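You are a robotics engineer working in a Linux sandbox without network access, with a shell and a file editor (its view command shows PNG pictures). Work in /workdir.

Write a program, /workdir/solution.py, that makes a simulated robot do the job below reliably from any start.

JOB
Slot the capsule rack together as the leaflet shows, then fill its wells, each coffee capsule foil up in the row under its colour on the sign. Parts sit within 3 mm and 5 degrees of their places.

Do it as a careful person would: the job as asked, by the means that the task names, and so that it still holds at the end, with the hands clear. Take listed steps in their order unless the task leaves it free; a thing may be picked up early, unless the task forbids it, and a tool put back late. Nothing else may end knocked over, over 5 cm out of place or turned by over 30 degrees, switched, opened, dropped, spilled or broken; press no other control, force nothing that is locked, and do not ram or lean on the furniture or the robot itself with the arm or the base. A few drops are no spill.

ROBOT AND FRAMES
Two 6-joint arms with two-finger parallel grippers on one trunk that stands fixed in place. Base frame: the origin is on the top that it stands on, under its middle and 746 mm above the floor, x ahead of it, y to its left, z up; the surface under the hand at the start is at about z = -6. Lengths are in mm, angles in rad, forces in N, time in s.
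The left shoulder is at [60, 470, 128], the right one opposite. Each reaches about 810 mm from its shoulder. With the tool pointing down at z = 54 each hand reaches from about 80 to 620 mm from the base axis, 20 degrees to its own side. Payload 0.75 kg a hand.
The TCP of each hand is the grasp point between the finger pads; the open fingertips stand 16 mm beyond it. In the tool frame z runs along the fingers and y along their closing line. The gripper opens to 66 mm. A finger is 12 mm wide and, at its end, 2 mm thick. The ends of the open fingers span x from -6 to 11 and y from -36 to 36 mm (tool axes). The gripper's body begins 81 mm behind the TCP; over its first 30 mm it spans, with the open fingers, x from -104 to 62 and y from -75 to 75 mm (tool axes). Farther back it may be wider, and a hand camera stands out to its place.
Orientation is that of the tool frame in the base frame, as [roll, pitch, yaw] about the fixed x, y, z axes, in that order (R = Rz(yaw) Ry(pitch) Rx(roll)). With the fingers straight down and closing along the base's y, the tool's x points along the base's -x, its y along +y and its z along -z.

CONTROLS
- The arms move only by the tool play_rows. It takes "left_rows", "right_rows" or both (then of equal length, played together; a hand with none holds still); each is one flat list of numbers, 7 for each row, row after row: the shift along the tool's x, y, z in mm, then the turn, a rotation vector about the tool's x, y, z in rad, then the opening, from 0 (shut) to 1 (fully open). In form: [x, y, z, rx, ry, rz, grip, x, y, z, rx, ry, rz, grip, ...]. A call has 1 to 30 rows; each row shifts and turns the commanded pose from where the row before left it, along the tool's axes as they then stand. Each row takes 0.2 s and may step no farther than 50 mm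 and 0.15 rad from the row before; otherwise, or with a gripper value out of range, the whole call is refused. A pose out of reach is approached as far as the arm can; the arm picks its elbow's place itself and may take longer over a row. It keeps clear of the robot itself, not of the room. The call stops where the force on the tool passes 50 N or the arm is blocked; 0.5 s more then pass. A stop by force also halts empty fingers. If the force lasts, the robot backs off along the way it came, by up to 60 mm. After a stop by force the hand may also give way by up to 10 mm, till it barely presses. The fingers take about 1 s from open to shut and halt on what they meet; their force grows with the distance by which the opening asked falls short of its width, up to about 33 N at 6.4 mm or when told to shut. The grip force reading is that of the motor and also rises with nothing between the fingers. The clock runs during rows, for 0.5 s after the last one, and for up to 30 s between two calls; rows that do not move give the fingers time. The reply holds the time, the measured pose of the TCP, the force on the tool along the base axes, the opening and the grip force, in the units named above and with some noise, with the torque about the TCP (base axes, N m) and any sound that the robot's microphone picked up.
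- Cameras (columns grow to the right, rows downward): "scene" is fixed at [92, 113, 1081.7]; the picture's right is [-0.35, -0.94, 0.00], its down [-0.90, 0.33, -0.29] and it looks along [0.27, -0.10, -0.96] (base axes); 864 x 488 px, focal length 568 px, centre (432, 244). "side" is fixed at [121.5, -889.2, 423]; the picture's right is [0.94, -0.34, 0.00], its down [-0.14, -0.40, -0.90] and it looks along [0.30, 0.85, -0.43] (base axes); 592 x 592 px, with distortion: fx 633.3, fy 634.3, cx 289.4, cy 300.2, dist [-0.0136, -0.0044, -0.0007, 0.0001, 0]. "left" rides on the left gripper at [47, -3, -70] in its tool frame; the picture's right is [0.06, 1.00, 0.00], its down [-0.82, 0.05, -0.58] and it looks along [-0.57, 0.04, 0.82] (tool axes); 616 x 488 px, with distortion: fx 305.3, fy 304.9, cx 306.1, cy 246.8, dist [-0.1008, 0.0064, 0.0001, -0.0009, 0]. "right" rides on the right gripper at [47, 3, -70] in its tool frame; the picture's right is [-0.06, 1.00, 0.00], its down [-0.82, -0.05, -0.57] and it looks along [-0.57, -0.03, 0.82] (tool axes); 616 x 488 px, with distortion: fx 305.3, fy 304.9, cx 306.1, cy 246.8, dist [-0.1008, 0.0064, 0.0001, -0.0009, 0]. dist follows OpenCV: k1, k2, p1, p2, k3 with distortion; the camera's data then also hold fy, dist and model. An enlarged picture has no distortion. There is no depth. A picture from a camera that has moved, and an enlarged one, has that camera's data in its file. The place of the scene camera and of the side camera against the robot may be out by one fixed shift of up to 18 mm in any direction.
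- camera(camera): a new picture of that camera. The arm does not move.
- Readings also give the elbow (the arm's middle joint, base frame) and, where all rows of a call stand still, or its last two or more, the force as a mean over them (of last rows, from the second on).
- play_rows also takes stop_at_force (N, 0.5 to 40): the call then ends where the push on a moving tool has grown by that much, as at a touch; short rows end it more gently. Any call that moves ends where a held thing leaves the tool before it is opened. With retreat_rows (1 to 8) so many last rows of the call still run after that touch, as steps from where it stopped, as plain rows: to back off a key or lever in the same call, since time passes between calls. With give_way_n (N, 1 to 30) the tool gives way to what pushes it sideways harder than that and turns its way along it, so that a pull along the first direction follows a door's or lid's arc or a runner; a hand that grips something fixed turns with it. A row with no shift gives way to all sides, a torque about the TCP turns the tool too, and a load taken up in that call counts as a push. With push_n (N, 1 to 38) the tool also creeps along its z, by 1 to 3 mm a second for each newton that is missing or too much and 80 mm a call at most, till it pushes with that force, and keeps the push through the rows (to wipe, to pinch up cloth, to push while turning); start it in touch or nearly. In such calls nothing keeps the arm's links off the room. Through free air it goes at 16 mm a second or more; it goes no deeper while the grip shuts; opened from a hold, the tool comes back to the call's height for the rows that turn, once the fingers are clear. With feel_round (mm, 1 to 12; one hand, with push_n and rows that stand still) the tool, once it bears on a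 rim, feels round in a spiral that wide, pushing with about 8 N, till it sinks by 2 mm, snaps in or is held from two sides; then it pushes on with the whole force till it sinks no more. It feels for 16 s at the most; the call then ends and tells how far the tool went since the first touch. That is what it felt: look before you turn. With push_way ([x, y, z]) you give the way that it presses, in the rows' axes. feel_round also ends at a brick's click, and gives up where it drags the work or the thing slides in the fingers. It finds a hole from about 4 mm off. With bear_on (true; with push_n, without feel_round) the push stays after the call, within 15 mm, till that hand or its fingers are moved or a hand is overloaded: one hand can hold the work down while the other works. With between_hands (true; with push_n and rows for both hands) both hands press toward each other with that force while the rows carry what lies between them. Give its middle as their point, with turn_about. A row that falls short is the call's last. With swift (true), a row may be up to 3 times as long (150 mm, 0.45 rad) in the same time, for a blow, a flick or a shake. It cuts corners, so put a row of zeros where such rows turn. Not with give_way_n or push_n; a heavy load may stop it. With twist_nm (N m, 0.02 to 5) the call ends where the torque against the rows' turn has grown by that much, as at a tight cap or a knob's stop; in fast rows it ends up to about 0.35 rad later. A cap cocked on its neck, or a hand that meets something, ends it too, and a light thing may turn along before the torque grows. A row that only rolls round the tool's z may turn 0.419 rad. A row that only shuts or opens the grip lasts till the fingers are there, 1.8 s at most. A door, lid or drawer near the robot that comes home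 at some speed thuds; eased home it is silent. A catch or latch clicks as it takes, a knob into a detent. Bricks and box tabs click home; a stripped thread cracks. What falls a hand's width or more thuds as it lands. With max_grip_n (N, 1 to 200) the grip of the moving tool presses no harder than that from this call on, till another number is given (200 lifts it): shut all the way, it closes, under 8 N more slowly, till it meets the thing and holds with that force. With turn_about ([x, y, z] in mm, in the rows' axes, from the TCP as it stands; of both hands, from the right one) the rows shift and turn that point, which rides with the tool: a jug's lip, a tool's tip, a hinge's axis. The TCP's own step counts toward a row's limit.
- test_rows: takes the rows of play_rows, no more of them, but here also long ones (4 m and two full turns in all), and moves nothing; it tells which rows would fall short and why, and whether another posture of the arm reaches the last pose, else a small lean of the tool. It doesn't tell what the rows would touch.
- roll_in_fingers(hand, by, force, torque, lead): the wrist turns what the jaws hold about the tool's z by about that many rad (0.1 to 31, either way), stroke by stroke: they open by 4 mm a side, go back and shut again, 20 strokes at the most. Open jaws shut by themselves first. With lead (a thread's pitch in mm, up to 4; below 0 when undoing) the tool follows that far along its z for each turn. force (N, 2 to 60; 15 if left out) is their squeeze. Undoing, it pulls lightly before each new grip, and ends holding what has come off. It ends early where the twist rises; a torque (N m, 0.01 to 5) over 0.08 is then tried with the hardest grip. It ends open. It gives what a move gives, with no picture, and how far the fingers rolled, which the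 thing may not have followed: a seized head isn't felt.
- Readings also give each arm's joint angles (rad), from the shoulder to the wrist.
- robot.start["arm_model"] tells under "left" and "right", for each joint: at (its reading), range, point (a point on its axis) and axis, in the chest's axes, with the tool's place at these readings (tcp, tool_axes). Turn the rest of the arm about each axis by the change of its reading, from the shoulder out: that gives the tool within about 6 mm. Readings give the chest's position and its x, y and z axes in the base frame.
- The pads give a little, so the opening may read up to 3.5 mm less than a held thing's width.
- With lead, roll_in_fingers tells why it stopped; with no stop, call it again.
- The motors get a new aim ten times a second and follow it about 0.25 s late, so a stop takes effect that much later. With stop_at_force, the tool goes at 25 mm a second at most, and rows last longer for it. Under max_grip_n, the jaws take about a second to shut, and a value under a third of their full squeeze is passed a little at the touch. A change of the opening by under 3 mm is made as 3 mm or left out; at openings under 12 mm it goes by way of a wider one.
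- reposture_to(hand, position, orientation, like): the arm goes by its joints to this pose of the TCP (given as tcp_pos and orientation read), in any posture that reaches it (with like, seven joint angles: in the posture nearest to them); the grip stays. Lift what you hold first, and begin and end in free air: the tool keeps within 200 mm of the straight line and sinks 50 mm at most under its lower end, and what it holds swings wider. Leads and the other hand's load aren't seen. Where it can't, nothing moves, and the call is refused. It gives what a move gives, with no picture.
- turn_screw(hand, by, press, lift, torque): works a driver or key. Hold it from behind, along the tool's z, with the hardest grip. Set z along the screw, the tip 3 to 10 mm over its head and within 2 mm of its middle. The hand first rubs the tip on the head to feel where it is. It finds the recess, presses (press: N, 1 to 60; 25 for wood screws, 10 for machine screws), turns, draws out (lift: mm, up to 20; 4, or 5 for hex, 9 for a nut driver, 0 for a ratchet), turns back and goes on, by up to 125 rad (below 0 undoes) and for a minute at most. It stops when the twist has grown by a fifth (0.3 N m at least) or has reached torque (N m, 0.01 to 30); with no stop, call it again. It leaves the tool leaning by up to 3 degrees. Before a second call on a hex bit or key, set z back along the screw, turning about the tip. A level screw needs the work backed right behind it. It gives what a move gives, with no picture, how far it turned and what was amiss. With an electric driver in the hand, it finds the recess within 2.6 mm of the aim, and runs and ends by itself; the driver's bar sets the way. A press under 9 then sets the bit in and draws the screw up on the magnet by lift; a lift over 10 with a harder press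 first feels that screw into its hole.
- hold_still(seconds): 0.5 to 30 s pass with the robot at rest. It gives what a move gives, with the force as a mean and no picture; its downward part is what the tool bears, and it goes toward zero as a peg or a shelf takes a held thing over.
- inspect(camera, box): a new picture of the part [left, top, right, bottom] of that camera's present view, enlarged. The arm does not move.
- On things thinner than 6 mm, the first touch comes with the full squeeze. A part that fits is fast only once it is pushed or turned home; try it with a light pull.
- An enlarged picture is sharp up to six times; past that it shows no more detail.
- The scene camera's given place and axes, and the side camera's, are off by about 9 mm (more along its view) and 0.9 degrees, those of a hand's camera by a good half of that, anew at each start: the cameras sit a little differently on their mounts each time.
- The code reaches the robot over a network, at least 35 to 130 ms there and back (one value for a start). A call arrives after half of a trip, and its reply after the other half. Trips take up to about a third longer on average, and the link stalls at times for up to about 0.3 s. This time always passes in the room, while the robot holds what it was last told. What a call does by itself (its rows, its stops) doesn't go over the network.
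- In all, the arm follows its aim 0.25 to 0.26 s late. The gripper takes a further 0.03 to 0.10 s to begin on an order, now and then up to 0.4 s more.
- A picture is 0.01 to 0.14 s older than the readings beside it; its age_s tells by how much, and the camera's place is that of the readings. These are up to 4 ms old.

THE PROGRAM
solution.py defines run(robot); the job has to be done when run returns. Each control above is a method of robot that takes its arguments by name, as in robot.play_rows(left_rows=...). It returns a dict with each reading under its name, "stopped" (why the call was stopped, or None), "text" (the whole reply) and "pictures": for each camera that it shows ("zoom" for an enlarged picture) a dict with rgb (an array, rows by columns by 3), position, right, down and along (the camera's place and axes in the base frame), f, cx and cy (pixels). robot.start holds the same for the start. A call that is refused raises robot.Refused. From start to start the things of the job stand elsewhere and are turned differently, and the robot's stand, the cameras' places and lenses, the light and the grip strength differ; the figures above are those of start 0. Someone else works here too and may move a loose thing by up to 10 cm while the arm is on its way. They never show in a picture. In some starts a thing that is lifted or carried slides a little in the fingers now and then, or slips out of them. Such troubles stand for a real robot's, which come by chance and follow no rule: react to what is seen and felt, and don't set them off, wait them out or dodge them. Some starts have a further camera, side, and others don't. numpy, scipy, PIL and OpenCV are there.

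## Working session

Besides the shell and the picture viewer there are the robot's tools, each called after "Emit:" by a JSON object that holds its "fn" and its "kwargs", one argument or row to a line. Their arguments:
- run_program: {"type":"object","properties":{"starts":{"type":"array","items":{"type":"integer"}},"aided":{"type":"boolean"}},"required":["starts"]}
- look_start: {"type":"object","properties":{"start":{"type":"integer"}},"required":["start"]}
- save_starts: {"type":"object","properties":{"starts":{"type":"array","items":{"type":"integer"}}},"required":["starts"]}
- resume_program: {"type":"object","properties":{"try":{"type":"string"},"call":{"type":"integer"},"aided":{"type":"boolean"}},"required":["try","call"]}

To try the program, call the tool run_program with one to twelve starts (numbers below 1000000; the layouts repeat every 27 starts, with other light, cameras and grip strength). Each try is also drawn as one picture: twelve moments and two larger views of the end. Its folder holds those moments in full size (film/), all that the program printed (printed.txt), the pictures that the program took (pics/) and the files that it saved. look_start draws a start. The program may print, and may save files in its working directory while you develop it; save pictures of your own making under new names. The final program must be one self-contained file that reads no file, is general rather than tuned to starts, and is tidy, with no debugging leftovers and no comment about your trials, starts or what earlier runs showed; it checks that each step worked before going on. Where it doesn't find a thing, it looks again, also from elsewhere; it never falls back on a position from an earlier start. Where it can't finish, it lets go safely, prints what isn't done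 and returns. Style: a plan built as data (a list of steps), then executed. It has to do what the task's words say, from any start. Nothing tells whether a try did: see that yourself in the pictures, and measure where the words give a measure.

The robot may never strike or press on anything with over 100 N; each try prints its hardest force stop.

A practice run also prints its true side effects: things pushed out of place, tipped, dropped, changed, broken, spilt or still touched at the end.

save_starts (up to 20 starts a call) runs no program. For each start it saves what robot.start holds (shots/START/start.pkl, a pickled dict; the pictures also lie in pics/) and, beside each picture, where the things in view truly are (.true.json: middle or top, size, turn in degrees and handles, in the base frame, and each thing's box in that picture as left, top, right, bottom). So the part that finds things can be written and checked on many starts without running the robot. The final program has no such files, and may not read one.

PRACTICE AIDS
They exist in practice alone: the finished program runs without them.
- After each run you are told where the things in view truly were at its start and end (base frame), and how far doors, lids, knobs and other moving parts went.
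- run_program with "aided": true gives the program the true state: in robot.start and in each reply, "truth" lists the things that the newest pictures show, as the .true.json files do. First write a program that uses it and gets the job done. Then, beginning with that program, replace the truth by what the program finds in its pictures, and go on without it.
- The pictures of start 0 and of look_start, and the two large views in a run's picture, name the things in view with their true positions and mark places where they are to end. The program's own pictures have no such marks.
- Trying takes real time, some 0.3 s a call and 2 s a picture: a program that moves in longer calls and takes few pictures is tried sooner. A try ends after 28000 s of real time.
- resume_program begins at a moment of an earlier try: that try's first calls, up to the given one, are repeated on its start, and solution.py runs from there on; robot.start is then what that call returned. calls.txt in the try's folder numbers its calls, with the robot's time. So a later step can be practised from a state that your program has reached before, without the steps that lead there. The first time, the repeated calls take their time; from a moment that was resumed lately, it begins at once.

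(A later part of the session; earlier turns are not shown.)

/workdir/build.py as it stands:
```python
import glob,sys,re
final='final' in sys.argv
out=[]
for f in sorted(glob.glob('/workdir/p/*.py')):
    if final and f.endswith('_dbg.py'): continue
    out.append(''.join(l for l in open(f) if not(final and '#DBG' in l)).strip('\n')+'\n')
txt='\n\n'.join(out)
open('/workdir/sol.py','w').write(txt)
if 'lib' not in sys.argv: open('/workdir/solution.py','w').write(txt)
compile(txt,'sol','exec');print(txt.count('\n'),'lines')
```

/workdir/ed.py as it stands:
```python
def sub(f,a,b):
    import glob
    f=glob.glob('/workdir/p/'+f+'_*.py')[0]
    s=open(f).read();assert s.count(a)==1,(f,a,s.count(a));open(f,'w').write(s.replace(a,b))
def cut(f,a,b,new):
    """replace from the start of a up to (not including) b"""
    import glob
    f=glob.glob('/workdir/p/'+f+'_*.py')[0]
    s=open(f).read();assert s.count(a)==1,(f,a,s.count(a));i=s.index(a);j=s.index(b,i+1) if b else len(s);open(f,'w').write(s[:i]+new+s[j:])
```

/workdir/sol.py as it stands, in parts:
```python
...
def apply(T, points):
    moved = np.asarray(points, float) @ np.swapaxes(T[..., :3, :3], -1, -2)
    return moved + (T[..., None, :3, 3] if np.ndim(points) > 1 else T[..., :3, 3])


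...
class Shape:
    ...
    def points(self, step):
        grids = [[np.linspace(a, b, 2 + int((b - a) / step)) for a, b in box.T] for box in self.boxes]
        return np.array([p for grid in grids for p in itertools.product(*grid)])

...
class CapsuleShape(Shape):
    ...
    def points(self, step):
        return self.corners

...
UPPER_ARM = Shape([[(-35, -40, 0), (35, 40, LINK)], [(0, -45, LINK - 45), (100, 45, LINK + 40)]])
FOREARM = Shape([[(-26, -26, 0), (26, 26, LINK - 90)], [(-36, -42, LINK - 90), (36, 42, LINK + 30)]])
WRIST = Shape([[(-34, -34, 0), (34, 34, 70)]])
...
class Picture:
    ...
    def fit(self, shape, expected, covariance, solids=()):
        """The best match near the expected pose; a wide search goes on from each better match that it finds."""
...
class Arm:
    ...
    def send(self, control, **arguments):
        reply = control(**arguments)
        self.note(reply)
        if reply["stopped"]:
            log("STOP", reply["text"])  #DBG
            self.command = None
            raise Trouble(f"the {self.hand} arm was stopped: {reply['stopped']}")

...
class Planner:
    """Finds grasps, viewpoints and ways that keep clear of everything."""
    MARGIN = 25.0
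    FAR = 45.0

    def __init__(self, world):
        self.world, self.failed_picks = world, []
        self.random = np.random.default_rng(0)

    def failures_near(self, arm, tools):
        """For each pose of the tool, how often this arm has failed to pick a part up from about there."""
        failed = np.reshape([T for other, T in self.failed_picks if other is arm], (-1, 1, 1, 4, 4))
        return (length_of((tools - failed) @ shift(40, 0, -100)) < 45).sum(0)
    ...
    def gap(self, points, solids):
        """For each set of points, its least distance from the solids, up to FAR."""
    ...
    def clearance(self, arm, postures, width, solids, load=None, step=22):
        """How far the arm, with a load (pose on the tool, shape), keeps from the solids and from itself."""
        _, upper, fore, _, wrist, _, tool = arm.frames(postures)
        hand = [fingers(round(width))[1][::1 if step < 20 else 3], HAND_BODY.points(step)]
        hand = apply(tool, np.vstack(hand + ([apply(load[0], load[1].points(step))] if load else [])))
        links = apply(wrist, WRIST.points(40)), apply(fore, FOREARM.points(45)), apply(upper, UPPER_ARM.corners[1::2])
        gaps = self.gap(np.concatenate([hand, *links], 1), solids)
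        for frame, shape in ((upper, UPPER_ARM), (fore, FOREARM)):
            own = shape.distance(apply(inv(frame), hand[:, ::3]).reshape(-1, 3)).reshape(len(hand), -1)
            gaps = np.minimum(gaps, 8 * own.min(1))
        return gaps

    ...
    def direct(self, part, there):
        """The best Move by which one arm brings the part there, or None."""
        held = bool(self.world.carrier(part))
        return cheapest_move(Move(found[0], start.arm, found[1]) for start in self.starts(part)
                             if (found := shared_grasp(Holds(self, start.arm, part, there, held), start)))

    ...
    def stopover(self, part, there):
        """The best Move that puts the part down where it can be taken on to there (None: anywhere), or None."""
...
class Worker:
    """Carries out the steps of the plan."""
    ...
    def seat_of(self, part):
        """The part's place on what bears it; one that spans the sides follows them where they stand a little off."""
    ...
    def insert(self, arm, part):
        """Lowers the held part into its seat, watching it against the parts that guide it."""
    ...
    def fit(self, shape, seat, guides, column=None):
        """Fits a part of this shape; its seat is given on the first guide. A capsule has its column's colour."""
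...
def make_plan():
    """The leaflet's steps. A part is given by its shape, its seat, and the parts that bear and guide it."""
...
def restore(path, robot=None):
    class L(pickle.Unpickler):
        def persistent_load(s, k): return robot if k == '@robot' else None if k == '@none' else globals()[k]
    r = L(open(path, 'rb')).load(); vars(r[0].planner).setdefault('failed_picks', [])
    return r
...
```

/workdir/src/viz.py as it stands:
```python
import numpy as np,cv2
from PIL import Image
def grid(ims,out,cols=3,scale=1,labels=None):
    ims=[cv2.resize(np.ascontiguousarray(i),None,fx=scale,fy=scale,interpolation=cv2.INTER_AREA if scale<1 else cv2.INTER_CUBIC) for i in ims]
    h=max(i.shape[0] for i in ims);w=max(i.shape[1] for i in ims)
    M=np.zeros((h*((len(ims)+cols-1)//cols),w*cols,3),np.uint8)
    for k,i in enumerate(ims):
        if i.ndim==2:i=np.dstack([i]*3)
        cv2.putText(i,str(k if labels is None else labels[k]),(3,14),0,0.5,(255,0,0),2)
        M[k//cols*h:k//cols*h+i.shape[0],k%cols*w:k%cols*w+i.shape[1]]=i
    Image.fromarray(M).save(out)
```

```bash
cd /workdir && python - <<'E'
from ed import *
sub('g','''        links = apply(wrist, WRIST.points(40)), apply(fore, FOREARM.points(45)), apply(upper, UPPER_ARM.corners[1::2])
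        gaps = self.gap(np.concatenate([hand, *links], 1), solids)
''','''        links = apply(wrist, WRIST.points(23)), apply(fore, FOREARM.points(22)), apply(upper, UPPER_ARM.corners[1::2])
        gaps = np.minimum(self.gap(hand, solids), 1.3 * (self.gap(np.concatenate(links, 1), solids) - self.LINK_MARGIN))
''')
sub('g','''    MARGIN = 25.0
''','''    MARGIN = 25.0
    LINK_MARGIN = 10.0
''')
sub('e','''        if reply["stopped"]:
''','''        if reply["stopped"] or "leant on" in reply["text"]:
''')
sub('e','''{reply['stopped']}")''','''{reply['stopped'] or 'it leans on something'}")''')
E
python build.py; cat mock.py; cat > t66.py <<'E'
# planner regression on snapshots: first move for every fit step
import sys,glob,time,re
sys.path.insert(0,'src')
from dbg import *
import sol
for run in sys.argv[1:]:
    out=[];t=time.time()
    for k,step in enumerate(make_plan()):
        if step.action is not Worker.fit: continue
        f=f'runs/{run}/s/{k}_0.pkl'
        if not os.path.exists(f):continue
        wk=restore(f)[0];R=[]
        def bring(part):
            p=wk.planner;seat=wk.seat_of(part)
            m=p.direct(part,seat) or p.stopover(part,seat)
            R.append('%s%s%.1f'%(m.arm.hand[0],'' if m.place is None else 'S',m.cost) if m else 'NONE')
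        wk.bring=bring;wk.fit(*step.arguments);out+=R
    print(run[9:],'%.0fs'%(time.time()-t),*out,flush=True)
E
python t66.py 028_start260 028_start252 028_start254 028_start259 028_start258
```

```text
2418 lines
import sys;sys.path.insert(0,'/workdir/src')
from dbg import *
import sol,glob
DBG['save']=False
class Fake:
    def __init__(s): s.start=pickle.load(open('shots/0/start.pkl','rb'))
def make(path):
    wk=Worker(Fake());w=wk.world;L=pickle.load(open(path,'rb'));w.ground.T=shift(z=L['mat'][2,3])
    for t in [w.mat,w.foot,w.holder]+w.parts[4:]:
        t.parent=w.ground;t.T=inv(w.ground.T)@L[t.name];w.belief.add(t,spread(.1,.001))
    for a in w.arms:a.joints.read(wk.rest_posture(a))
    return wk
ROWS=[0]
def play(s,P,W,free=True,**k):
    assert leeway(np.array(P)).min()>-.06,leeway(np.array(P)).min()
    s.joints.read(P[-1]+(0 if free else np.array([0,-.004,0,0,0,0])));ROWS[0]+=len(P)+3
    if s.opening:s.width=s.opening
RG=np.random.default_rng(0)
def close_on(s,arm,part,grasp):
    arm.opening=0;arm.grasp=grasp;arm.width=grasp.width;s.belief.attach(part,arm.tool);part.T=exp6(RG.normal(size=6)*[1,0,1,0,.015,0])@part.T
def grip(s,o,**k): s.opening=s.width=o
Arm.play=play;Arm.grip=grip;Worker.close_on=close_on
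World.look=lambda s,c,things,also=(),margin=0:{t:True for t in [*things,*also]}
World.missed=lambda *a:[]
Worker.sits=lambda s,p,lenience=1:True
World.replay=lambda s,p:[a.camera for a in s.arms]*8
def rs(s):
    sign=s.done['sign']
    if not any(s.watch(a,apply(sign.pose(),np.vstack(PATCHES)),-sign.pose()[:3,1]) for a in s.arms):print('NOSIGN')
    return list(HUES)
Worker.read_sign=rs
OUT=[]
def lg(*a):
    if a[0] in('PICK','HANDOVER'):OUT.append('h'*(a[0][0]=='H')+a[1][0].upper()+'%d'%np.degrees(np.arccos(min(1,exp6(a[3]/U)[2,2]))+.01))
    if a[0] in('PUT','NOVIEW'):OUT.append(a[0])
    if 'tight' in a[0]:OUT.append('t%.1f'%a[1])
sol.log=lg
if __name__=='__main__':
  for path in sys.argv[1:]:
    wk=make(path);t=time.time();OUT.clear();ROWS[0]=0
    for k,(title,act,args) in list(enumerate(make_plan()))[2:-1]:
        OUT.append('|')
        try: wk.done[title]=act(wk,*args)
        except Trouble as e: OUT.append(f'TROUBLE {title}: {e}');break
    print(path.split('/')[1][9:],'%.0fs'%(time.time()-t),''.join(OUT),flush=True)
260 23s l1.1 l0.4 l0.6 l1.4 l0.5 l0.4 rS0.6 rS0.5 rS1.1 rS1.0 r0.7 rS1.0 rS0.8 r0.7 rS0.8 rS0.7 r1.2 rS0.7 rS0.7 rS0.6
252 18s l1.1 l0.3 l0.6 l2.2 l0.6 l0.7 rS0.6 rS0.5 rS1.3 rS1.3 l0.6 rS1.0 rS0.8 rS0.8 rS0.9 rS0.7 rS0.8 rS0.7 rS0.7 rS0.6
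254 23s l0.4 l0.3 l0.5 l1.2 l0.4 l0.4 rS0.6 rS0.6 rS0.9 l2.7 r0.5 rS0.7 r1.6 r0.6 rS0.6 rS0.7 r1.0 rS0.5 rS0.7 rS0.7
259 11s l0.4 l0.4 l0.4 l0.3 l0.3 l0.4 r0.5 r0.4 r1.1 r1.6 l0.6 r0.7 r1.0 r1.4 r0.5 r0.7 r1.0 r0.4 r0.5 r0.6
258 9s l0.4 l1.1 l0.7 l3.9 l0.7 l0.5 r0.9 r0.6 l0.7 r1.5 r1.1 r2.0 r1.1 r0.8 r1.6 r1.0 r0.7 r1.2 r0.8 r0.5
```

```bash
cd /workdir && python - <<'E'
from ed import *
sub('g','''        gaps = np.minimum(self.gap(hand, solids), 1.3 * (self.gap(np.concatenate(links, 1), solids) - self.LINK_MARGIN))
''','''        gaps = np.interp(self.gap(np.concatenate(links, 1), solids), (self.LINK_MARGIN, self.FAR), (0, self.FAR))
        gaps = np.minimum(gaps, self.gap(hand, solids))
''')
E
python build.py; python t66.py 028_start260; cp -r p p_029; cat opt.json; rm -rf runs/01[0-4]_*/pics; df -h /workdir | tail -1
```

```text
2419 lines
260 23s l1.1 l0.4 l0.6 l1.4 l0.5 l0.4 rS0.6 rS0.5 rS1.1 rS1.0 r0.7 rS1.0 rS0.8 r0.7 rS0.8 rS0.7 r1.2 rS0.7 rS0.7 rS0.6
{}
/dev/vda        252G   28G   54G  34% /
```

Emit:
{"fn": "run_program", "kwargs": {
  "starts": [261,262,263,264,265,266,267,268,269,270,271,272]
}}

```text
start 261: the program ran to its end; ended at 1142 s after 936 calls; force stops 0; side effects: none; picture: runs/029_start261/film.png
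truly, at the start (base frame, mm): slate foot middle [361.0, 83.0, 10.0], turned -97.0 degrees; stepped side middle [567.0, 371.0, 91.0], turned -97.0 degrees; stepped side middle [521.0, 376.0, 91.0], turned -97.0 degrees; cross rail middle [436.0, 386.0, 26.0], turned -97.0 degrees; flavour sign middle [478.0, 381.0, 42.0], turned -97.0 degrees; capsule shelf middle [363.0, 395.0, 11.0], turned -95.0 degrees; coffee capsule middle [369.0, -114.0, 15.0], turned -97.0 degrees; coffee capsule middle [352.0, -261.0, 15.0], turned -3.0 degrees; coffee capsule middle [361.0, -188.0, 15.0], turned -50.0 degrees; capsule shelf middle [260.0, 386.0, 11.0], turned -103.0 degrees; coffee capsule middle [428.0, -196.0, 15.0], turned 138.0 degrees; coffee capsule middle [516.0, -69.0, 15.0], turned -170.0 degrees; coffee capsule middle [429.0, -113.0, 15.0], turned 3.0 degrees; capsule shelf middle [285.0, -215.0, 11.0], turned -98.0 degrees; coffee capsule middle [378.0, -392.0, 12.0], turned 137.0 degrees; coffee capsule middle [260.0, -378.0, 12.0], turned 76.0 degrees
truly, at the end (base frame, mm): slate foot middle [361.0, 83.0, 10.0], turned -97.0 degrees; stepped side middle [350.0, -11.0, 87.0], turned -7.0 degrees; stepped side middle [373.0, 178.0, 87.0], turned -7.0 degrees; cross rail middle [362.0, 83.0, 73.0], turned -97.0 degrees; flavour sign middle [464.0, 71.0, 166.0], turned -97.0 degrees; capsule shelf middle [429.0, 75.0, 121.0], turned 83.0 degrees; coffee capsule middle [437.0, 135.0, 132.0], turned -60.0 degrees; coffee capsule middle [378.0, 81.0, 108.0], turned 79.0 degrees; coffee capsule middle [371.0, 22.0, 108.0], turned -17.0 degrees; capsule shelf middle [378.0, 81.0, 97.0], turned 83.0 degrees; coffee capsule middle [332.0, 146.0, 84.0], turned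 -168.0 degrees; coffee capsule middle [429.0, 75.0, 132.0], turned 137.0 degrees; coffee capsule middle [422.0, 16.0, 132.0], turned -77.0 degrees; capsule shelf middle [325.0, 87.0, 73.0], turned 83.0 degrees; coffee capsule middle [385.0, 141.0, 108.0], turned -116.0 degrees; coffee capsule middle [325.0, 88.0, 84.0], turned -106.0 degrees
The rack is built and filled.

start 262: the program ran to its end; ended at 1854 s after 1306 calls; force stops 0; side effects: none; picture: runs/029_start262/film.png
truly, at the start (base frame, mm): slate foot middle [446.0, 77.0, 10.0], turned -176.0 degrees; stepped side middle [517.0, 349.0, 91.0], turned -84.0 degrees; stepped side middle [472.0, 344.0, 91.0], turned -84.0 degrees; cross rail middle [386.0, 335.0, 26.0], turned -84.0 degrees; flavour sign middle [428.0, 339.0, 42.0], turned -84.0 degrees; capsule shelf middle [312.0, 327.0, 11.0], turned -82.0 degrees; coffee capsule middle [434.0, -168.0, 15.0], turned -84.0 degrees; coffee capsule middle [450.0, -315.0, 15.0], turned 10.0 degrees; coffee capsule middle [291.0, -126.0, 15.0], turned -44.0 degrees; capsule shelf middle [174.0, 215.0, 9.0], turned 116.0 degrees; coffee capsule middle [281.0, -205.0, 15.0], turned -178.0 degrees; coffee capsule middle [569.0, -153.0, 15.0], turned -68.0 degrees; coffee capsule middle [501.0, -161.0, 15.0], turned 104.0 degrees; capsule shelf middle [374.0, -285.0, 11.0], turned -85.0 degrees; coffee capsule middle [525.0, -381.0, 15.0], turned -115.0 degrees; coffee capsule middle [458.0, -389.0, 15.0], turned 57.0 degrees
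truly, at the end (base frame, mm): slate foot middle [447.0, 76.0, 10.0], turned -176.0 degrees; stepped side middle [541.0, 83.0, 87.0], turned -86.0 degrees; stepped side middle [352.0, 69.0, 87.0], turned -86.0 degrees; cross rail middle [446.0, 75.0, 73.0], turned -176.0 degrees; flavour sign middle [454.0, -28.0, 166.0], turned -176.0 degrees; capsule shelf middle [451.0, 8.0, 121.0], turned 5.0 degrees; coffee capsule middle [509.0, 64.0, 108.0], turned 114.0 degrees; coffee capsule middle [451.0, 8.0, 132.0], turned -108.0 degrees; coffee capsule middle [392.0, 3.0, 132.0], turned -48.0 degrees; capsule shelf middle [448.0, 59.0, 97.0], turned -176.0 degrees; coffee capsule middle [511.0, 13.0, 132.0], turned -163.0 degrees; coffee capsule middle [440.0, 163.0, 60.0], turned -31.0 degrees; coffee capsule middle [389.0, 55.0, 108.0], turned -147.0 degrees; capsule shelf middle [444.0, 111.0, 73.0], turned -176.0 degrees; coffee capsule middle [500.0, 167.0, 60.0], turned 8.0 degrees; coffee capsule middle [449.0, 59.0, 108.0], turned -165.0 degrees
third shelf: the shelf 3 isn't where it was
capsule 2 of the top shelf: the orange capsule 2 has turned too far in the fingers
capsule 2 of the top shelf: no way was found to bring the orange capsule 2 to its place
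capsule 3 of the top shelf: there is no place to put the orange capsule 2 down
capsule 3 of the top shelf: there is no place to put the orange capsule 2 down
capsule 2 of the bottom shelf: the right arm did not get where it was sent
The rack is built and filled.

start 263: the program ran to its end; ended at 1265 s after 991 calls; force stops 0; side effects: none; picture: runs/029_start263/film.png
truly, at the start (base frame, mm): slate foot middle [398.0, 30.0, 10.0], turned -112.0 degrees; stepped side middle [549.0, 332.0, 91.0], turned -88.0 degrees; stepped side middle [503.0, 331.0, 91.0], turned -88.0 degrees; cross rail middle [417.0, 328.0, 26.0], turned -88.0 degrees; flavour sign middle [459.0, 329.0, 42.0], turned -88.0 degrees; capsule shelf middle [343.0, 325.0, 11.0], turned -87.0 degrees; coffee capsule middle [427.0, -177.0, 15.0], turned -88.0 degrees; coffee capsule middle [432.0, -325.0, 15.0], turned 6.0 degrees; coffee capsule middle [430.0, -251.0, 15.0], turned -41.0 degrees; capsule shelf middle [95.0, 222.0, 3.0], turned 42.0 degrees; coffee capsule middle [498.0, -249.0, 15.0], turned 147.0 degrees; coffee capsule middle [563.0, -173.0, 15.0], turned -72.0 degrees; coffee capsule middle [495.0, -175.0, 15.0], turned 100.0 degrees; capsule shelf middle [359.0, -290.0, 11.0], turned -89.0 degrees; coffee capsule middle [496.0, -429.0, 15.0], turned 90.0 degrees; coffee capsule middle [428.0, -454.0, 11.0], turned -164.0 degrees
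truly, at the end (base frame, mm): slate foot middle [398.0, 30.0, 10.0], turned -112.0 degrees; stepped side middle [364.0, -59.0, 87.0], turned -22.0 degrees; stepped side middle [433.0, 118.0, 87.0], turned -22.0 degrees; cross rail middle [400.0, 29.0, 73.0], turned -111.0 degrees; flavour sign middle [495.0, -9.0, 166.0], turned -111.0 degrees; capsule shelf middle [462.0, 5.0, 121.0], turned 68.0 degrees; coffee capsule middle [485.0, 61.0, 132.0], turned -157.0 degrees; coffee capsule middle [413.0, 24.0, 108.0], turned 72.0 degrees; coffee capsule middle [392.0, -32.0, 108.0], turned -17.0 degrees; capsule shelf middle [414.0, 24.0, 97.0], turned -111.0 degrees; coffee capsule middle [435.0, 80.0, 108.0], turned 65.0 degrees; coffee capsule middle [462.0, 5.0, 132.0], turned -140.0 degrees; coffee capsule middle [440.0, -51.0, 132.0], turned 21.0 degrees; capsule shelf middle [365.0, 44.0, 73.0], turned 69.0 degrees; coffee capsule middle [338.0, 118.0, 60.0], turned 172.0 degrees; coffee capsule middle [317.0, 62.0, 60.0], turned -72.0 degrees
The rack is built and filled.

start 264: the program ran to its end; ended at 1092 s after 928 calls; force stops 0; side effects: none; picture: runs/029_start264/film.png
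truly, at the start (base frame, mm): slate foot middle [383.0, 83.0, 12.0], turned -2.0 degrees; stepped side middle [561.0, 340.0, 93.0], turned -91.0 degrees; stepped side middle [515.0, 341.0, 93.0], turned -91.0 degrees; cross rail middle [429.0, 343.0, 28.0], turned -91.0 degrees; flavour sign middle [471.0, 342.0, 44.0], turned -91.0 degrees; capsule shelf middle [313.0, 372.0, 13.0], turned 89.0 degrees; coffee capsule middle [480.0, -159.0, 17.0], turned -43.0 degrees; coffee capsule middle [411.0, -310.0, 17.0], turned 3.0 degrees; coffee capsule middle [412.0, -236.0, 17.0], turned -44.0 degrees; capsule shelf middle [233.0, 371.0, 13.0], turned -94.0 degrees; coffee capsule middle [480.0, -237.0, 17.0], turned 144.0 degrees; coffee capsule middle [554.0, -141.0, 17.0], turned 60.0 degrees; coffee capsule middle [394.0, -81.0, 17.0], turned -7.0 degrees; capsule shelf middle [339.0, -271.0, 13.0], turned -92.0 degrees; coffee capsule middle [477.0, -385.0, 17.0], turned -122.0 degrees; coffee capsule middle [263.0, -384.0, 17.0], turned 123.0 degrees
truly, at the end (base frame, mm): slate foot middle [384.0, 83.0, 12.0], turned -2.0 degrees; stepped side middle [479.0, 81.0, 89.0], turned 88.0 degrees; stepped side middle [289.0, 87.0, 89.0], turned 88.0 degrees; cross rail middle [384.0, 85.0, 76.0], turned -2.0 degrees; flavour sign middle [387.0, 188.0, 168.0], turned -2.0 degrees; capsule shelf middle [387.0, 151.0, 123.0], turned -2.0 degrees; coffee capsule middle [327.0, 153.0, 134.0], turned -57.0 degrees; coffee capsule middle [383.0, 100.0, 110.0], turned 151.0 degrees; coffee capsule middle [443.0, 98.0, 110.0], turned -60.0 degrees; capsule shelf middle [384.0, 100.0, 99.0], turned 178.0 degrees; coffee capsule middle [323.0, 102.0, 110.0], turned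 -126.0 degrees; coffee capsule middle [386.0, 151.0, 134.0], turned 166.0 degrees; coffee capsule middle [447.0, 149.0, 134.0], turned 125.0 degrees; capsule shelf middle [382.0, -3.0, 51.0], turned 178.0 degrees; coffee capsule middle [322.0, -1.0, 62.0], turned -5.0 degrees; coffee capsule middle [383.0, 49.0, 86.0], turned 16.0 degrees
The rack is built and filled.

start 265: the program ran to its end; ended at 1162 s after 928 calls; force stops 0; side effects: none; picture: runs/029_start265/film.png
truly, at the start (base frame, mm): slate foot middle [377.0, 55.0, 9.0], turned -97.0 degrees; stepped side middle [584.0, 342.0, 90.0], turned -97.0 degrees; stepped side middle [539.0, 348.0, 90.0], turned -97.0 degrees; cross rail middle [453.0, 358.0, 25.0], turned -97.0 degrees; flavour sign middle [495.0, 353.0, 41.0], turned -97.0 degrees; capsule shelf middle [382.0, 345.0, 10.0], turned 81.0 degrees; coffee capsule middle [386.0, -143.0, 14.0], turned -97.0 degrees; coffee capsule middle [368.0, -290.0, 14.0], turned -3.0 degrees; coffee capsule middle [377.0, -216.0, 14.0], turned -50.0 degrees; capsule shelf middle [218.0, 330.0, 9.0], turned -177.0 degrees; coffee capsule middle [444.0, -224.0, 14.0], turned 138.0 degrees; coffee capsule middle [521.0, -159.0, 14.0], turned -81.0 degrees; coffee capsule middle [453.0, -151.0, 14.0], turned 91.0 degrees; capsule shelf middle [301.0, -243.0, 10.0], turned -98.0 degrees; coffee capsule middle [427.0, -371.0, 14.0], turned -128.0 degrees; coffee capsule middle [359.0, -363.0, 14.0], turned 44.0 degrees
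truly, at the end (base frame, mm): slate foot middle [378.0, 55.0, 9.0], turned -97.0 degrees; stepped side middle [367.0, -40.0, 86.0], turned -7.0 degrees; stepped side middle [389.0, 149.0, 86.0], turned -7.0 degrees; cross rail middle [379.0, 55.0, 72.0], turned -97.0 degrees; flavour sign middle [481.0, 43.0, 165.0], turned -97.0 degrees; capsule shelf middle [446.0, 47.0, 120.0], turned -97.0 degrees; coffee capsule middle [453.0, 106.0, 131.0], turned -60.0 degrees; coffee capsule middle [394.0, 54.0, 107.0], turned -101.0 degrees; coffee capsule middle [388.0, -6.0, 107.0], turned -164.0 degrees; capsule shelf middle [395.0, 53.0, 96.0], turned 83.0 degrees; coffee capsule middle [401.0, 113.0, 107.0], turned -172.0 degrees; coffee capsule middle [446.0, 47.0, 131.0], turned -148.0 degrees; coffee capsule middle [439.0, -12.0, 131.0], turned 13.0 degrees; capsule shelf middle [343.0, 59.0, 72.0], turned 83.0 degrees; coffee capsule middle [298.0, 124.0, 59.0], turned -48.0 degrees; coffee capsule middle [343.0, 59.0, 83.0], turned 145.0 degrees
The rack is built and filled.

start 266: the program ran to its end; ended at 1212 s after 950 calls; force stops 0; side effects: none; picture: runs/029_start266/film.png
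truly, at the start (base frame, mm): slate foot middle [383.0, 49.0, 12.0], turned -93.0 degrees; stepped side middle [569.0, 350.0, 93.0], turned -93.0 degrees; stepped side middle [523.0, 352.0, 93.0], turned -93.0 degrees; cross rail middle [437.0, 356.0, 28.0], turned -93.0 degrees; flavour sign middle [479.0, 354.0, 44.0], turned -93.0 degrees; capsule shelf middle [363.0, 360.0, 13.0], turned -91.0 degrees; coffee capsule middle [405.0, -148.0, 17.0], turned -93.0 degrees; coffee capsule middle [398.0, -296.0, 17.0], turned 1.0 degrees; coffee capsule middle [546.0, -84.0, 17.0], turned -56.0 degrees; capsule shelf middle [192.0, 304.0, 11.0], turned 176.0 degrees; coffee capsule middle [469.0, -225.0, 17.0], turned 142.0 degrees; coffee capsule middle [541.0, -155.0, 17.0], turned -77.0 degrees; coffee capsule middle [473.0, -151.0, 17.0], turned 95.0 degrees; capsule shelf middle [328.0, -254.0, 13.0], turned -94.0 degrees; coffee capsule middle [462.0, -373.0, 17.0], turned -124.0 degrees; coffee capsule middle [381.0, -405.0, 17.0], turned -5.0 degrees
truly, at the end (base frame, mm): slate foot middle [383.0, 49.0, 12.0], turned -93.0 degrees; stepped side middle [379.0, -46.0, 89.0], turned -3.0 degrees; stepped side middle [388.0, 144.0, 89.0], turned -3.0 degrees; cross rail middle [385.0, 49.0, 75.0], turned -93.0 degrees; flavour sign middle [488.0, 44.0, 168.0], turned -93.0 degrees; capsule shelf middle [452.0, 46.0, 123.0], turned 87.0 degrees; coffee capsule middle [455.0, 106.0, 134.0], turned -131.0 degrees; coffee capsule middle [400.0, 49.0, 110.0], turned 85.0 degrees; coffee capsule middle [398.0, -11.0, 110.0], turned -110.0 degrees; capsule shelf middle [400.0, 49.0, 99.0], turned 87.0 degrees; coffee capsule middle [404.0, 109.0, 110.0],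 turned -164.0 degrees; coffee capsule middle [452.0, 46.0, 134.0], turned -125.0 degrees; coffee capsule middle [450.0, -14.0, 134.0], turned 23.0 degrees; capsule shelf middle [348.0, 51.0, 75.0], turned 87.0 degrees; coffee capsule middle [299.0, 113.0, 62.0], turned -39.0 degrees; coffee capsule middle [348.0, 52.0, 86.0], turned 123.0 degrees
third shelf: the shelf 2 isn't where it was
The rack is built and filled.

start 267: the program ran to its end; ended at 1258 s after 952 calls; force stops 0; side effects: none; picture: runs/029_start267/film.png
truly, at the start (base frame, mm): slate foot middle [384.0, 85.0, 7.0], turned -83.0 degrees; stepped side middle [517.0, 413.0, 88.0], turned -83.0 degrees; stepped side middle [471.0, 408.0, 88.0], turned -83.0 degrees; cross rail middle [386.0, 398.0, 23.0], turned -83.0 degrees; flavour sign middle [428.0, 403.0, 39.0], turned -83.0 degrees; capsule shelf middle [312.0, 389.0, 8.0], turned -82.0 degrees; coffee capsule middle [439.0, -104.0, 12.0], turned -83.0 degrees; coffee capsule middle [456.0, -251.0, 12.0], turned 11.0 degrees; coffee capsule middle [567.0, -17.0, 12.0], turned 22.0 degrees; capsule shelf middle [231.0, 374.0, 8.0], turned -85.0 degrees; coffee capsule middle [515.0, -170.0, 12.0], turned 152.0 degrees; coffee capsule middle [574.0, -88.0, 12.0], turned -67.0 degrees; coffee capsule middle [506.0, -96.0, 12.0], turned 105.0 degrees; capsule shelf middle [380.0, -222.0, 8.0], turned -84.0 degrees; coffee capsule middle [532.0, -317.0, 12.0], turned -114.0 degrees; coffee capsule middle [403.0, -387.0, 9.0], turned 86.0 degrees
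truly, at the end (base frame, mm): slate foot middle [384.0, 85.0, 7.0], turned -83.0 degrees; stepped side middle [396.0, -9.0, 84.0], turned 7.0 degrees; stepped side middle [373.0, 180.0, 84.0], turned 7.0 degrees; cross rail middle [386.0, 86.0, 70.0], turned 97.0 degrees; flavour sign middle [488.0, 98.0, 163.0], turned -83.0 degrees; capsule shelf middle [452.0, 94.0, 118.0], turned 97.0 degrees; coffee capsule middle [445.0, 154.0, 129.0], turned -108.0 degrees; coffee capsule middle [401.0, 88.0, 105.0], turned -45.0 degrees; coffee capsule middle [408.0, 29.0, 105.0], turned -28.0 degrees; capsule shelf middle [400.0, 88.0, 94.0], turned 97.0 degrees; coffee capsule middle [393.0, 147.0, 105.0], turned -159.0 degrees; coffee capsule middle [451.0, 94.0, 129.0], turned -100.0 degrees; coffee capsule middle [459.0, 34.0, 129.0], turned 62.0 degrees; capsule shelf middle [298.0, 76.0, 46.0], turned 97.0 degrees; coffee capsule middle [291.0, 136.0, 57.0], turned -155.0 degrees; coffee capsule middle [349.0, 82.0, 81.0], turned -138.0 degrees
capsule 2 of the top shelf: the orange capsule 3 isn't where it was
The rack is built and filled.

start 268: the program ran to its end; ended at 1198 s after 929 calls; force stops 0; side effects: none; picture: runs/029_start268/film.png
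truly, at the start (base frame, mm): slate foot middle [336.0, -11.0, 10.0], turned -91.0 degrees; stepped side middle [510.0, 297.0, 91.0], turned -91.0 degrees; stepped side middle [464.0, 298.0, 91.0], turned -91.0 degrees; cross rail middle [378.0, 299.0, 26.0], turned -91.0 degrees; flavour sign middle [420.0, 298.0, 42.0], turned -91.0 degrees; capsule shelf middle [304.0, 299.0, 11.0], turned -89.0 degrees; coffee capsule middle [366.0, -206.0, 15.0], turned -91.0 degrees; coffee capsule middle [364.0, -354.0, 15.0], turned 3.0 degrees; coffee capsule middle [365.0, -280.0, 15.0], turned -44.0 degrees; capsule shelf middle [127.0, 270.0, 8.0], turned -28.0 degrees; coffee capsule middle [433.0, -281.0, 15.0], turned 144.0 degrees; coffee capsule middle [502.0, -208.0, 15.0], turned -75.0 degrees; coffee capsule middle [431.0, -180.0, 15.0], turned -170.0 degrees; capsule shelf middle [292.0, -316.0, 11.0], turned -92.0 degrees; coffee capsule middle [431.0, -429.0, 15.0], turned -122.0 degrees; coffee capsule middle [363.0, -428.0, 15.0], turned 50.0 degrees
truly, at the end (base frame, mm): slate foot middle [336.0, -11.0, 10.0], turned -91.0 degrees; stepped side middle [335.0, -106.0, 87.0], turned -1.0 degrees; stepped side middle [337.0, 84.0, 87.0], turned -1.0 degrees; cross rail middle [337.0, -11.0, 73.0], turned 89.0 degrees; flavour sign middle [440.0, -12.0, 166.0], turned -91.0 degrees; capsule shelf middle [352.0, -11.0, 97.0], turned 89.0 degrees; coffee capsule middle [405.0, 49.0, 132.0], turned 176.0 degrees; coffee capsule middle [353.0, -10.0, 108.0], turned 137.0 degrees; coffee capsule middle [351.0, -70.0, 108.0], turned -73.0 degrees; capsule shelf middle [248.0, -9.0, 49.0], turned 89.0 degrees; coffee capsule middle [354.0, 50.0, 108.0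], turned -159.0 degrees; coffee capsule middle [404.0, -10.0, 132.0], turned -126.0 degrees; coffee capsule middle [403.0, -71.0, 132.0], turned 65.0 degrees; capsule shelf middle [404.0, -11.0, 121.0], turned 89.0 degrees; coffee capsule middle [250.0, 51.0, 60.0], turned -14.0 degrees; coffee capsule middle [301.0, -10.0, 84.0], turned 17.0 degrees
The rack is built and filled.

start 269: the program ran to its end; ended at 231 s after 152 calls; force stops 0; side effects: rack cheek0 is still touched; picture: runs/029_start269/film.png
truly, at the start (base frame, mm): slate foot middle [376.0, 44.0, 12.0], turned -2.0 degrees; stepped side middle [537.0, 314.0, 93.0], turned -90.0 degrees; stepped side middle [491.0, 314.0, 93.0], turned -90.0 degrees; cross rail middle [405.0, 315.0, 28.0], turned -90.0 degrees; flavour sign middle [447.0, 315.0, 44.0], turned -90.0 degrees; capsule shelf middle [331.0, 315.0, 13.0], turned -89.0 degrees; coffee capsule middle [395.0, -190.0, 17.0], turned -90.0 degrees; coffee capsule middle [395.0, -338.0, 17.0], turned 4.0 degrees; coffee capsule middle [395.0, -264.0, 17.0], turned -43.0 degrees; capsule shelf middle [197.0, 237.0, 11.0], turned -90.0 degrees; coffee capsule middle [536.0, -258.0, 17.0], turned -72.0 degrees; coffee capsule middle [540.0, -146.0, 17.0], turned 79.0 degrees; coffee capsule middle [463.0, -190.0, 17.0], turned 98.0 degrees; capsule shelf middle [323.0, -300.0, 13.0], turned -91.0 degrees; coffee capsule middle [462.0, -412.0, 17.0], turned -121.0 degrees; coffee capsule middle [394.0, -412.0, 17.0], turned 51.0 degrees
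truly, at the end (base frame, mm): slate foot middle [376.0, 44.0, 12.0], turned -2.0 degrees; stepped side middle [229.0, 424.0, 346.0], turned -14.0 degrees; stepped side middle [281.0, 47.0, 89.0], turned 88.0 degrees; cross rail middle [405.0, 315.0, 28.0], turned -90.0 degrees; flavour sign middle [447.0, 315.0, 44.0], turned -90.0 degrees; capsule shelf middle [331.0, 315.0, 13.0], turned -89.0 degrees; coffee capsule middle [395.0, -190.0, 17.0], turned -90.0 degrees; coffee capsule middle [395.0, -338.0, 17.0], turned 4.0 degrees; coffee capsule middle [395.0, -264.0, 17.0], turned -43.0 degrees; capsule shelf middle [197.0, 237.0, 11.0], turned -90.0 degrees; coffee capsule middle [536.0, -258.0, 17.0], turned -72.0 degrees; coffee capsule middle [540.0, -146.0, 17.0], turned 79.0 degrees; coffee capsule middle [463.0, -190.0, 17.0], turned 98.0 degrees; capsule shelf middle [323.0, -300.0, 13.0], turned -91.0 degrees; coffee capsule middle [462.0, -412.0, 17.0], turned -121.0 degrees; coffee capsule middle [394.0, -412.0, 17.0], turned 51.0 degrees
right side: no way was found to bring the side 2 to its place
right side: no way was found to bring the side 2 to its place
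right side: no way was found to bring the side 2 to its place
right side: there is no place to put the side 2 down
right side: no way was found to bring the side 2 to its place
right side: there is no place to put the side 2 down
right side: no way was found to bring the side 2 to its place
standing back: there is no place to put the side 2 down
Not done: right side, rail, sign, top shelf, second shelf, third shelf, bottom shelf, reading the sign, capsule 1 of the top shelf, capsule 2 of the top shelf, capsule 3 of the top shelf, capsule 1 of the second shelf, capsule 2 of the second shelf, capsule 3 of the second shelf, capsule 1 of the third shelf, capsule 2 of the third shelf, capsule 3 of the third shelf, capsule 1 of the bottom shelf, capsule 2 of the bottom shelf, capsule 3 of the bottom shelf, last look

start 270: the program ran to its end; ended at 1193 s after 926 calls; force stops 0; side effects: none; picture: runs/029_start270/film.png
truly, at the start (base frame, mm): slate foot middle [368.0, 34.0, 9.0], turned -95.0 degrees; stepped side middle [523.0, 315.0, 90.0], turned -91.0 degrees; stepped side middle [477.0, 315.0, 90.0], turned -91.0 degrees; cross rail middle [391.0, 316.0, 25.0], turned -91.0 degrees; flavour sign middle [433.0, 316.0, 41.0], turned -91.0 degrees; capsule shelf middle [145.0, 251.0, 7.0], turned -103.0 degrees; coffee capsule middle [378.0, -189.0, 14.0], turned -91.0 degrees; coffee capsule middle [377.0, -337.0, 14.0], turned 3.0 degrees; coffee capsule middle [378.0, -263.0, 14.0], turned -44.0 degrees; capsule shelf middle [291.0, 366.0, 10.0], turned 96.0 degrees; coffee capsule middle [446.0, -263.0, 14.0], turned 144.0 degrees; coffee capsule middle [514.0, -190.0, 14.0], turned -75.0 degrees; coffee capsule middle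 [446.0, -189.0, 14.0], turned 97.0 degrees; capsule shelf middle [305.0, -298.0, 10.0], turned -92.0 degrees; coffee capsule middle [265.0, -460.0, 12.0], turned -105.0 degrees; coffee capsule middle [376.0, -410.0, 14.0], turned 50.0 degrees
truly, at the end (base frame, mm): slate foot middle [368.0, 34.0, 9.0], turned -95.0 degrees; stepped side middle [360.0, -61.0, 86.0], turned -5.0 degrees; stepped side middle [378.0, 128.0, 86.0], turned -5.0 degrees; cross rail middle [370.0, 34.0, 72.0], turned 85.0 degrees; flavour sign middle [472.0, 24.0, 165.0], turned -95.0 degrees; capsule shelf middle [437.0, 28.0, 120.0], turned 85.0 degrees; coffee capsule middle [443.0, 87.0, 131.0], turned -149.0 degrees; coffee capsule middle [385.0, 33.0, 107.0], turned 84.0 degrees; coffee capsule middle [379.0, -28.0, 107.0], turned 16.0 degrees; capsule shelf middle [385.0, 32.0, 96.0], turned -95.0 degrees; coffee capsule middle [391.0, 93.0, 107.0], turned 83.0 degrees; coffee capsule middle [438.0, 28.0, 131.0], turned -126.0 degrees; coffee capsule middle [432.0, -32.0, 131.0], turned 122.0 degrees; capsule shelf middle [333.0, 36.0, 72.0], turned 85.0 degrees; coffee capsule middle [287.0, 101.0, 59.0], turned 63.0 degrees; coffee capsule middle [333.0, 37.0, 83.0], turned 150.0 degrees
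The rack is built and filled.

start 271: the program ran to its end; ended at 1070 s after 912 calls; force stops 0; side effects: none; picture: runs/029_start271/film.png
truly, at the start (base frame, mm): slate foot middle [377.0, 61.0, 11.0], turned -17.0 degrees; stepped side middle [547.0, 356.0, 92.0], turned -90.0 degrees; stepped side middle [501.0, 356.0, 92.0], turned -90.0 degrees; cross rail middle [415.0, 356.0, 27.0], turned -90.0 degrees; flavour sign middle [457.0, 356.0, 43.0], turned -90.0 degrees; capsule shelf middle [341.0, 356.0, 12.0], turned -89.0 degrees; coffee capsule middle [408.0, -149.0, 16.0], turned -90.0 degrees; coffee capsule middle [408.0, -297.0, 16.0], turned 4.0 degrees; coffee capsule middle [408.0, -223.0, 16.0], turned -43.0 degrees; capsule shelf middle [172.0, 316.0, 10.0], turned 178.0 degrees; coffee capsule middle [476.0, -223.0, 16.0], turned 145.0 degrees; coffee capsule middle [544.0, -149.0, 16.0], turned -74.0 degrees; coffee capsule middle [476.0, -149.0, 16.0], turned 98.0 degrees; capsule shelf middle [336.0, -259.0, 12.0], turned -91.0 degrees; coffee capsule middle [475.0, -371.0, 16.0], turned -121.0 degrees; coffee capsule middle [407.0, -371.0, 16.0], turned 51.0 degrees
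truly, at the end (base frame, mm): slate foot middle [377.0, 62.0, 11.0], turned -17.0 degrees; stepped side middle [468.0, 34.0, 88.0], turned 72.0 degrees; stepped side middle [286.0, 90.0, 88.0], turned 72.0 degrees; cross rail middle [377.0, 63.0, 74.0], turned -17.0 degrees; flavour sign middle [408.0, 161.0, 167.0], turned -17.0 degrees; capsule shelf middle [398.0, 127.0, 122.0], turned 163.0 degrees; coffee capsule middle [340.0, 145.0, 133.0], turned -6.0 degrees; coffee capsule middle [382.0, 78.0, 109.0], turned 150.0 degrees; coffee capsule middle [439.0, 60.0, 109.0], turned -77.0 degrees; capsule shelf middle [382.0, 77.0, 98.0], turned 162.0 degrees; coffee capsule middle [325.0, 96.0, 109.0], turned -114.0 degrees; coffee capsule middle [397.0, 126.0, 133.0], turned 12.0 degrees; coffee capsule middle [455.0, 109.0, 133.0], turned 65.0 degrees; capsule shelf middle [367.0, 28.0, 74.0], turned -17.0 degrees; coffee capsule middle [293.0, -3.0, 61.0], turned 58.0 degrees; coffee capsule middle [366.0, 29.0, 85.0], turned -145.0 degrees
The rack is built and filled.

start 272: the program ran to its end; ended at 1288 s after 967 calls; force stops 0; side effects: none; picture: runs/029_start272/film.png
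truly, at the start (base frame, mm): slate foot middle [431.0, 45.0, 7.0], turned -90.0 degrees; stepped side middle [570.0, 344.0, 88.0], turned -91.0 degrees; stepped side middle [524.0, 345.0, 88.0], turned -91.0 degrees; cross rail middle [438.0, 346.0, 23.0], turned -91.0 degrees; flavour sign middle [480.0, 345.0, 39.0], turned -91.0 degrees; capsule shelf middle [259.0, 410.0, 8.0], turned 32.0 degrees; coffee capsule middle [422.0, -159.0, 12.0], turned -91.0 degrees; coffee capsule middle [419.0, -307.0, 12.0], turned 3.0 degrees; coffee capsule middle [420.0, -233.0, 12.0], turned -44.0 degrees; capsule shelf middle [200.0, 248.0, 6.0], turned 13.0 degrees; coffee capsule middle [488.0, -234.0, 12.0], turned 144.0 degrees; coffee capsule middle [558.0, -161.0, 12.0], turned -75.0 degrees; coffee capsule middle [490.0, -160.0, 12.0], turned 97.0 degrees; capsule shelf middle [348.0, -267.0, 8.0], turned -92.0 degrees; coffee capsule middle [486.0, -382.0, 12.0], turned -122.0 degrees; coffee capsule middle [418.0, -381.0, 12.0], turned 50.0 degrees
truly, at the end (base frame, mm): slate foot middle [432.0, 45.0, 7.0], turned -90.0 degrees; stepped side middle [432.0, -50.0, 84.0], turned 0.0 degrees; stepped side middle [432.0, 140.0, 84.0], turned 0.0 degrees; cross rail middle [433.0, 45.0, 70.0], turned -90.0 degrees; flavour sign middle [536.0, 45.0, 163.0], turned -90.0 degrees; capsule shelf middle [448.0, 45.0, 94.0], turned -90.0 degrees; coffee capsule middle [500.0, 105.0, 129.0], turned -60.0 degrees; coffee capsule middle [448.0, 45.0, 105.0], turned -65.0 degrees; coffee capsule middle [448.0, -15.0, 105.0], turned -134.0 degrees; capsule shelf middle [501.0, 45.0, 118.0], turned -90.0 degrees; coffee capsule middle [448.0, 105.0, 105.0], turned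 82.0 degrees; coffee capsule middle [501.0, 45.0, 129.0], turned -45.0 degrees; coffee capsule middle [500.0, -15.0, 129.0], turned 25.0 degrees; capsule shelf middle [397.0, 45.0, 70.0], turned 90.0 degrees; coffee capsule middle [345.0, 105.0, 57.0], turned -35.0 degrees; coffee capsule middle [397.0, 46.0, 81.0], turned 138.0 degrees
bottom shelf: the shelf 1 isn't where it was
The rack is built and filled.
```

```bash
cd /workdir; ./lg 029_start269 170 232 all | grep -v "present\|scene foot\|scene holder\|scene rail\|scene sign\|scene side 1" | head -40; ./rec 029_start262 60 | grep -A14 -B3 "too far"; grep -H TEXT runs/029*/log.txt | cut -c1-150
```

```text
 170.4 #54 right side 1 0.81/129 [0.8 -0.4 -0. 19.5 2.9 6.6] 1
 170.4 #55 left side 1 0.64/181 [-0.5 0.1 -0. -4. 9.4 2.1] 4
 170.4 in hand [-0.1 -0. 0.4 -18.5 69.4 6.8] 11.6
 170.4 rub 30 [-0.3 -0.1 5.8 14.1 10.5 2.1] proud -2.9
 172.5 #57 right foot 0.82/199 [-0. -0.1 -0.1 -1.2 0.3 -1.] 1
 172.5 #57 right side 1 0.83/93 [0.3 -0.1 0.6 1.3 2.6 -2.2] 3
 172.5 #58 left foot 0.88/196 [-0. -0.1 0. 0.4 0.3 -0.4] 0
 172.5 #58 left side 1 0.56/180 [0. 0.1 -0.2 0.5 2.2 -0.4] 1
 172.5 off [-0.6 -0.1 0.7 -6.9 -2.8 -1.9]
 172.5 grip 22 -> 21.5 0.0 None
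 178.2 #60 right foot 0.80/200 [-0. -0.1 0. -0.5 -0.2 -0.6] 0
 178.2 #60 right side 1 0.80/128 [0.2 -0.9 0.3 15.7 3.3 -3.8] 15
 178.2 #61 left foot 0.86/200 [0.5 0. 0.2 0.4 0. -0.3] 1
 178.2 #61 left side 1 0.59/143 [0.2 -0.6 -0.1 1.3 -0.3 -0.4] 3
 178.2 off [-0.7 -0. 0.6 -21.3 -1.3 -4.2]
 178.2 ===== 5_0 right side cpu 22 calls 108
 178.2 PICK left side 2 [31.5 0. -8. 0. -0. 0.] at [535. 314.8 90.8]
 189.1 #64 left side 2 0.71/168 [-0.4 -0.2 -0.5 -1.2 0.9 1.8] 1
 190.9 #65 left side 2 0.67/209 [0.4 0.2 0.5 -1. -1.7 -0.3] 2
 192.8 steer 2 [-0.7 -0.2 -1. 10.6 -4.6 -0.]
 197.6 steer 4 [0.1 -0.6 0.4 3.3 3.7 2.7]
 197.6 grip 0 -> 11.6 33.3 None
 201.5 #66 left side 2 0.64/219 [0.7 -0.4 -0.5 -0.4 -8.8 6.] 1
 201.5 in hand [1. 0.1 1.1 1.3 7.1 3.4] 11.6
 201.5 TROUBLE no way was found to bring the side 2 to its place
 201.5 ===== 5_1r right side cpu 24 calls 125
 208.5 ===== 5_1 right side cpu 24 calls 131
 208.5 TROUBLE no way was found to bring the side 2 to its place
 208.5 ===== 5_2r right side cpu 25 calls 131
 208.5 ===== 5_2 right side cpu 25 calls 136
 208.5 TROUBLE no way was found to bring the side 2 to its place
 208.5 ===== 5_3r right side cpu 26 calls 136
 208.5 TROUBLE there is no place to put the side 2 down
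 208.5 ===== 5_4r right side cpu 28 calls 138
 208.5 ===== 5_4 right side cpu 28 calls 143
 208.5 TROUBLE no way was found to bring the side 2 to its place
 208.5 ===== 5_5r right side cpu 29 calls 143
 208.5 TROUBLE there is no place to put the side 2 down
 208.5 ===== 5_6r right side cpu 30 calls 145
 208.5 ===== 5_6 right side cpu 30 calls 150
 674.4 = 14_0 521
 674.4 PICK right
 696.9 PUT right orange c 2 [117.6 -0.5 6.1]
 704.8 TROUBLE the orange c 2 has turned too far in the fingers
 704.8 = 14_1r 538
 713.4 = 14_1 544
 713.4 TROUBLE no way was found to bring the orange c 2 to its place
 713.4 = 15_0r 544
 713.4 = 15_0 549
 713.4 TROUBLE there is no place to put the orange c 2 down
 713.4 = 15_1r 549
 713.4 found teal c 3 at [290.1 -119.1 14.1] [0. 0. 1.] 0.98 278
 713.4 found teal c 3 at [290.1 -119.1 14.1] [0. 0. 1.] 0.98 283
 741.0 found teal c 3 at [289.7 -119.5 14.1] [0. 0. 1.] 0.71 284
 749.5 = 15_1 562
 749.5 TROUBLE there is no place to put the orange c 2 down
 749.5 = 14_2r 562
 756.9 found teal c 3 at [290.1 -119.1 14.] [0. 0. 1.] 0.98 287
runs/029_start262/log.txt: 741.0 TEXT ['heard: thud']
```

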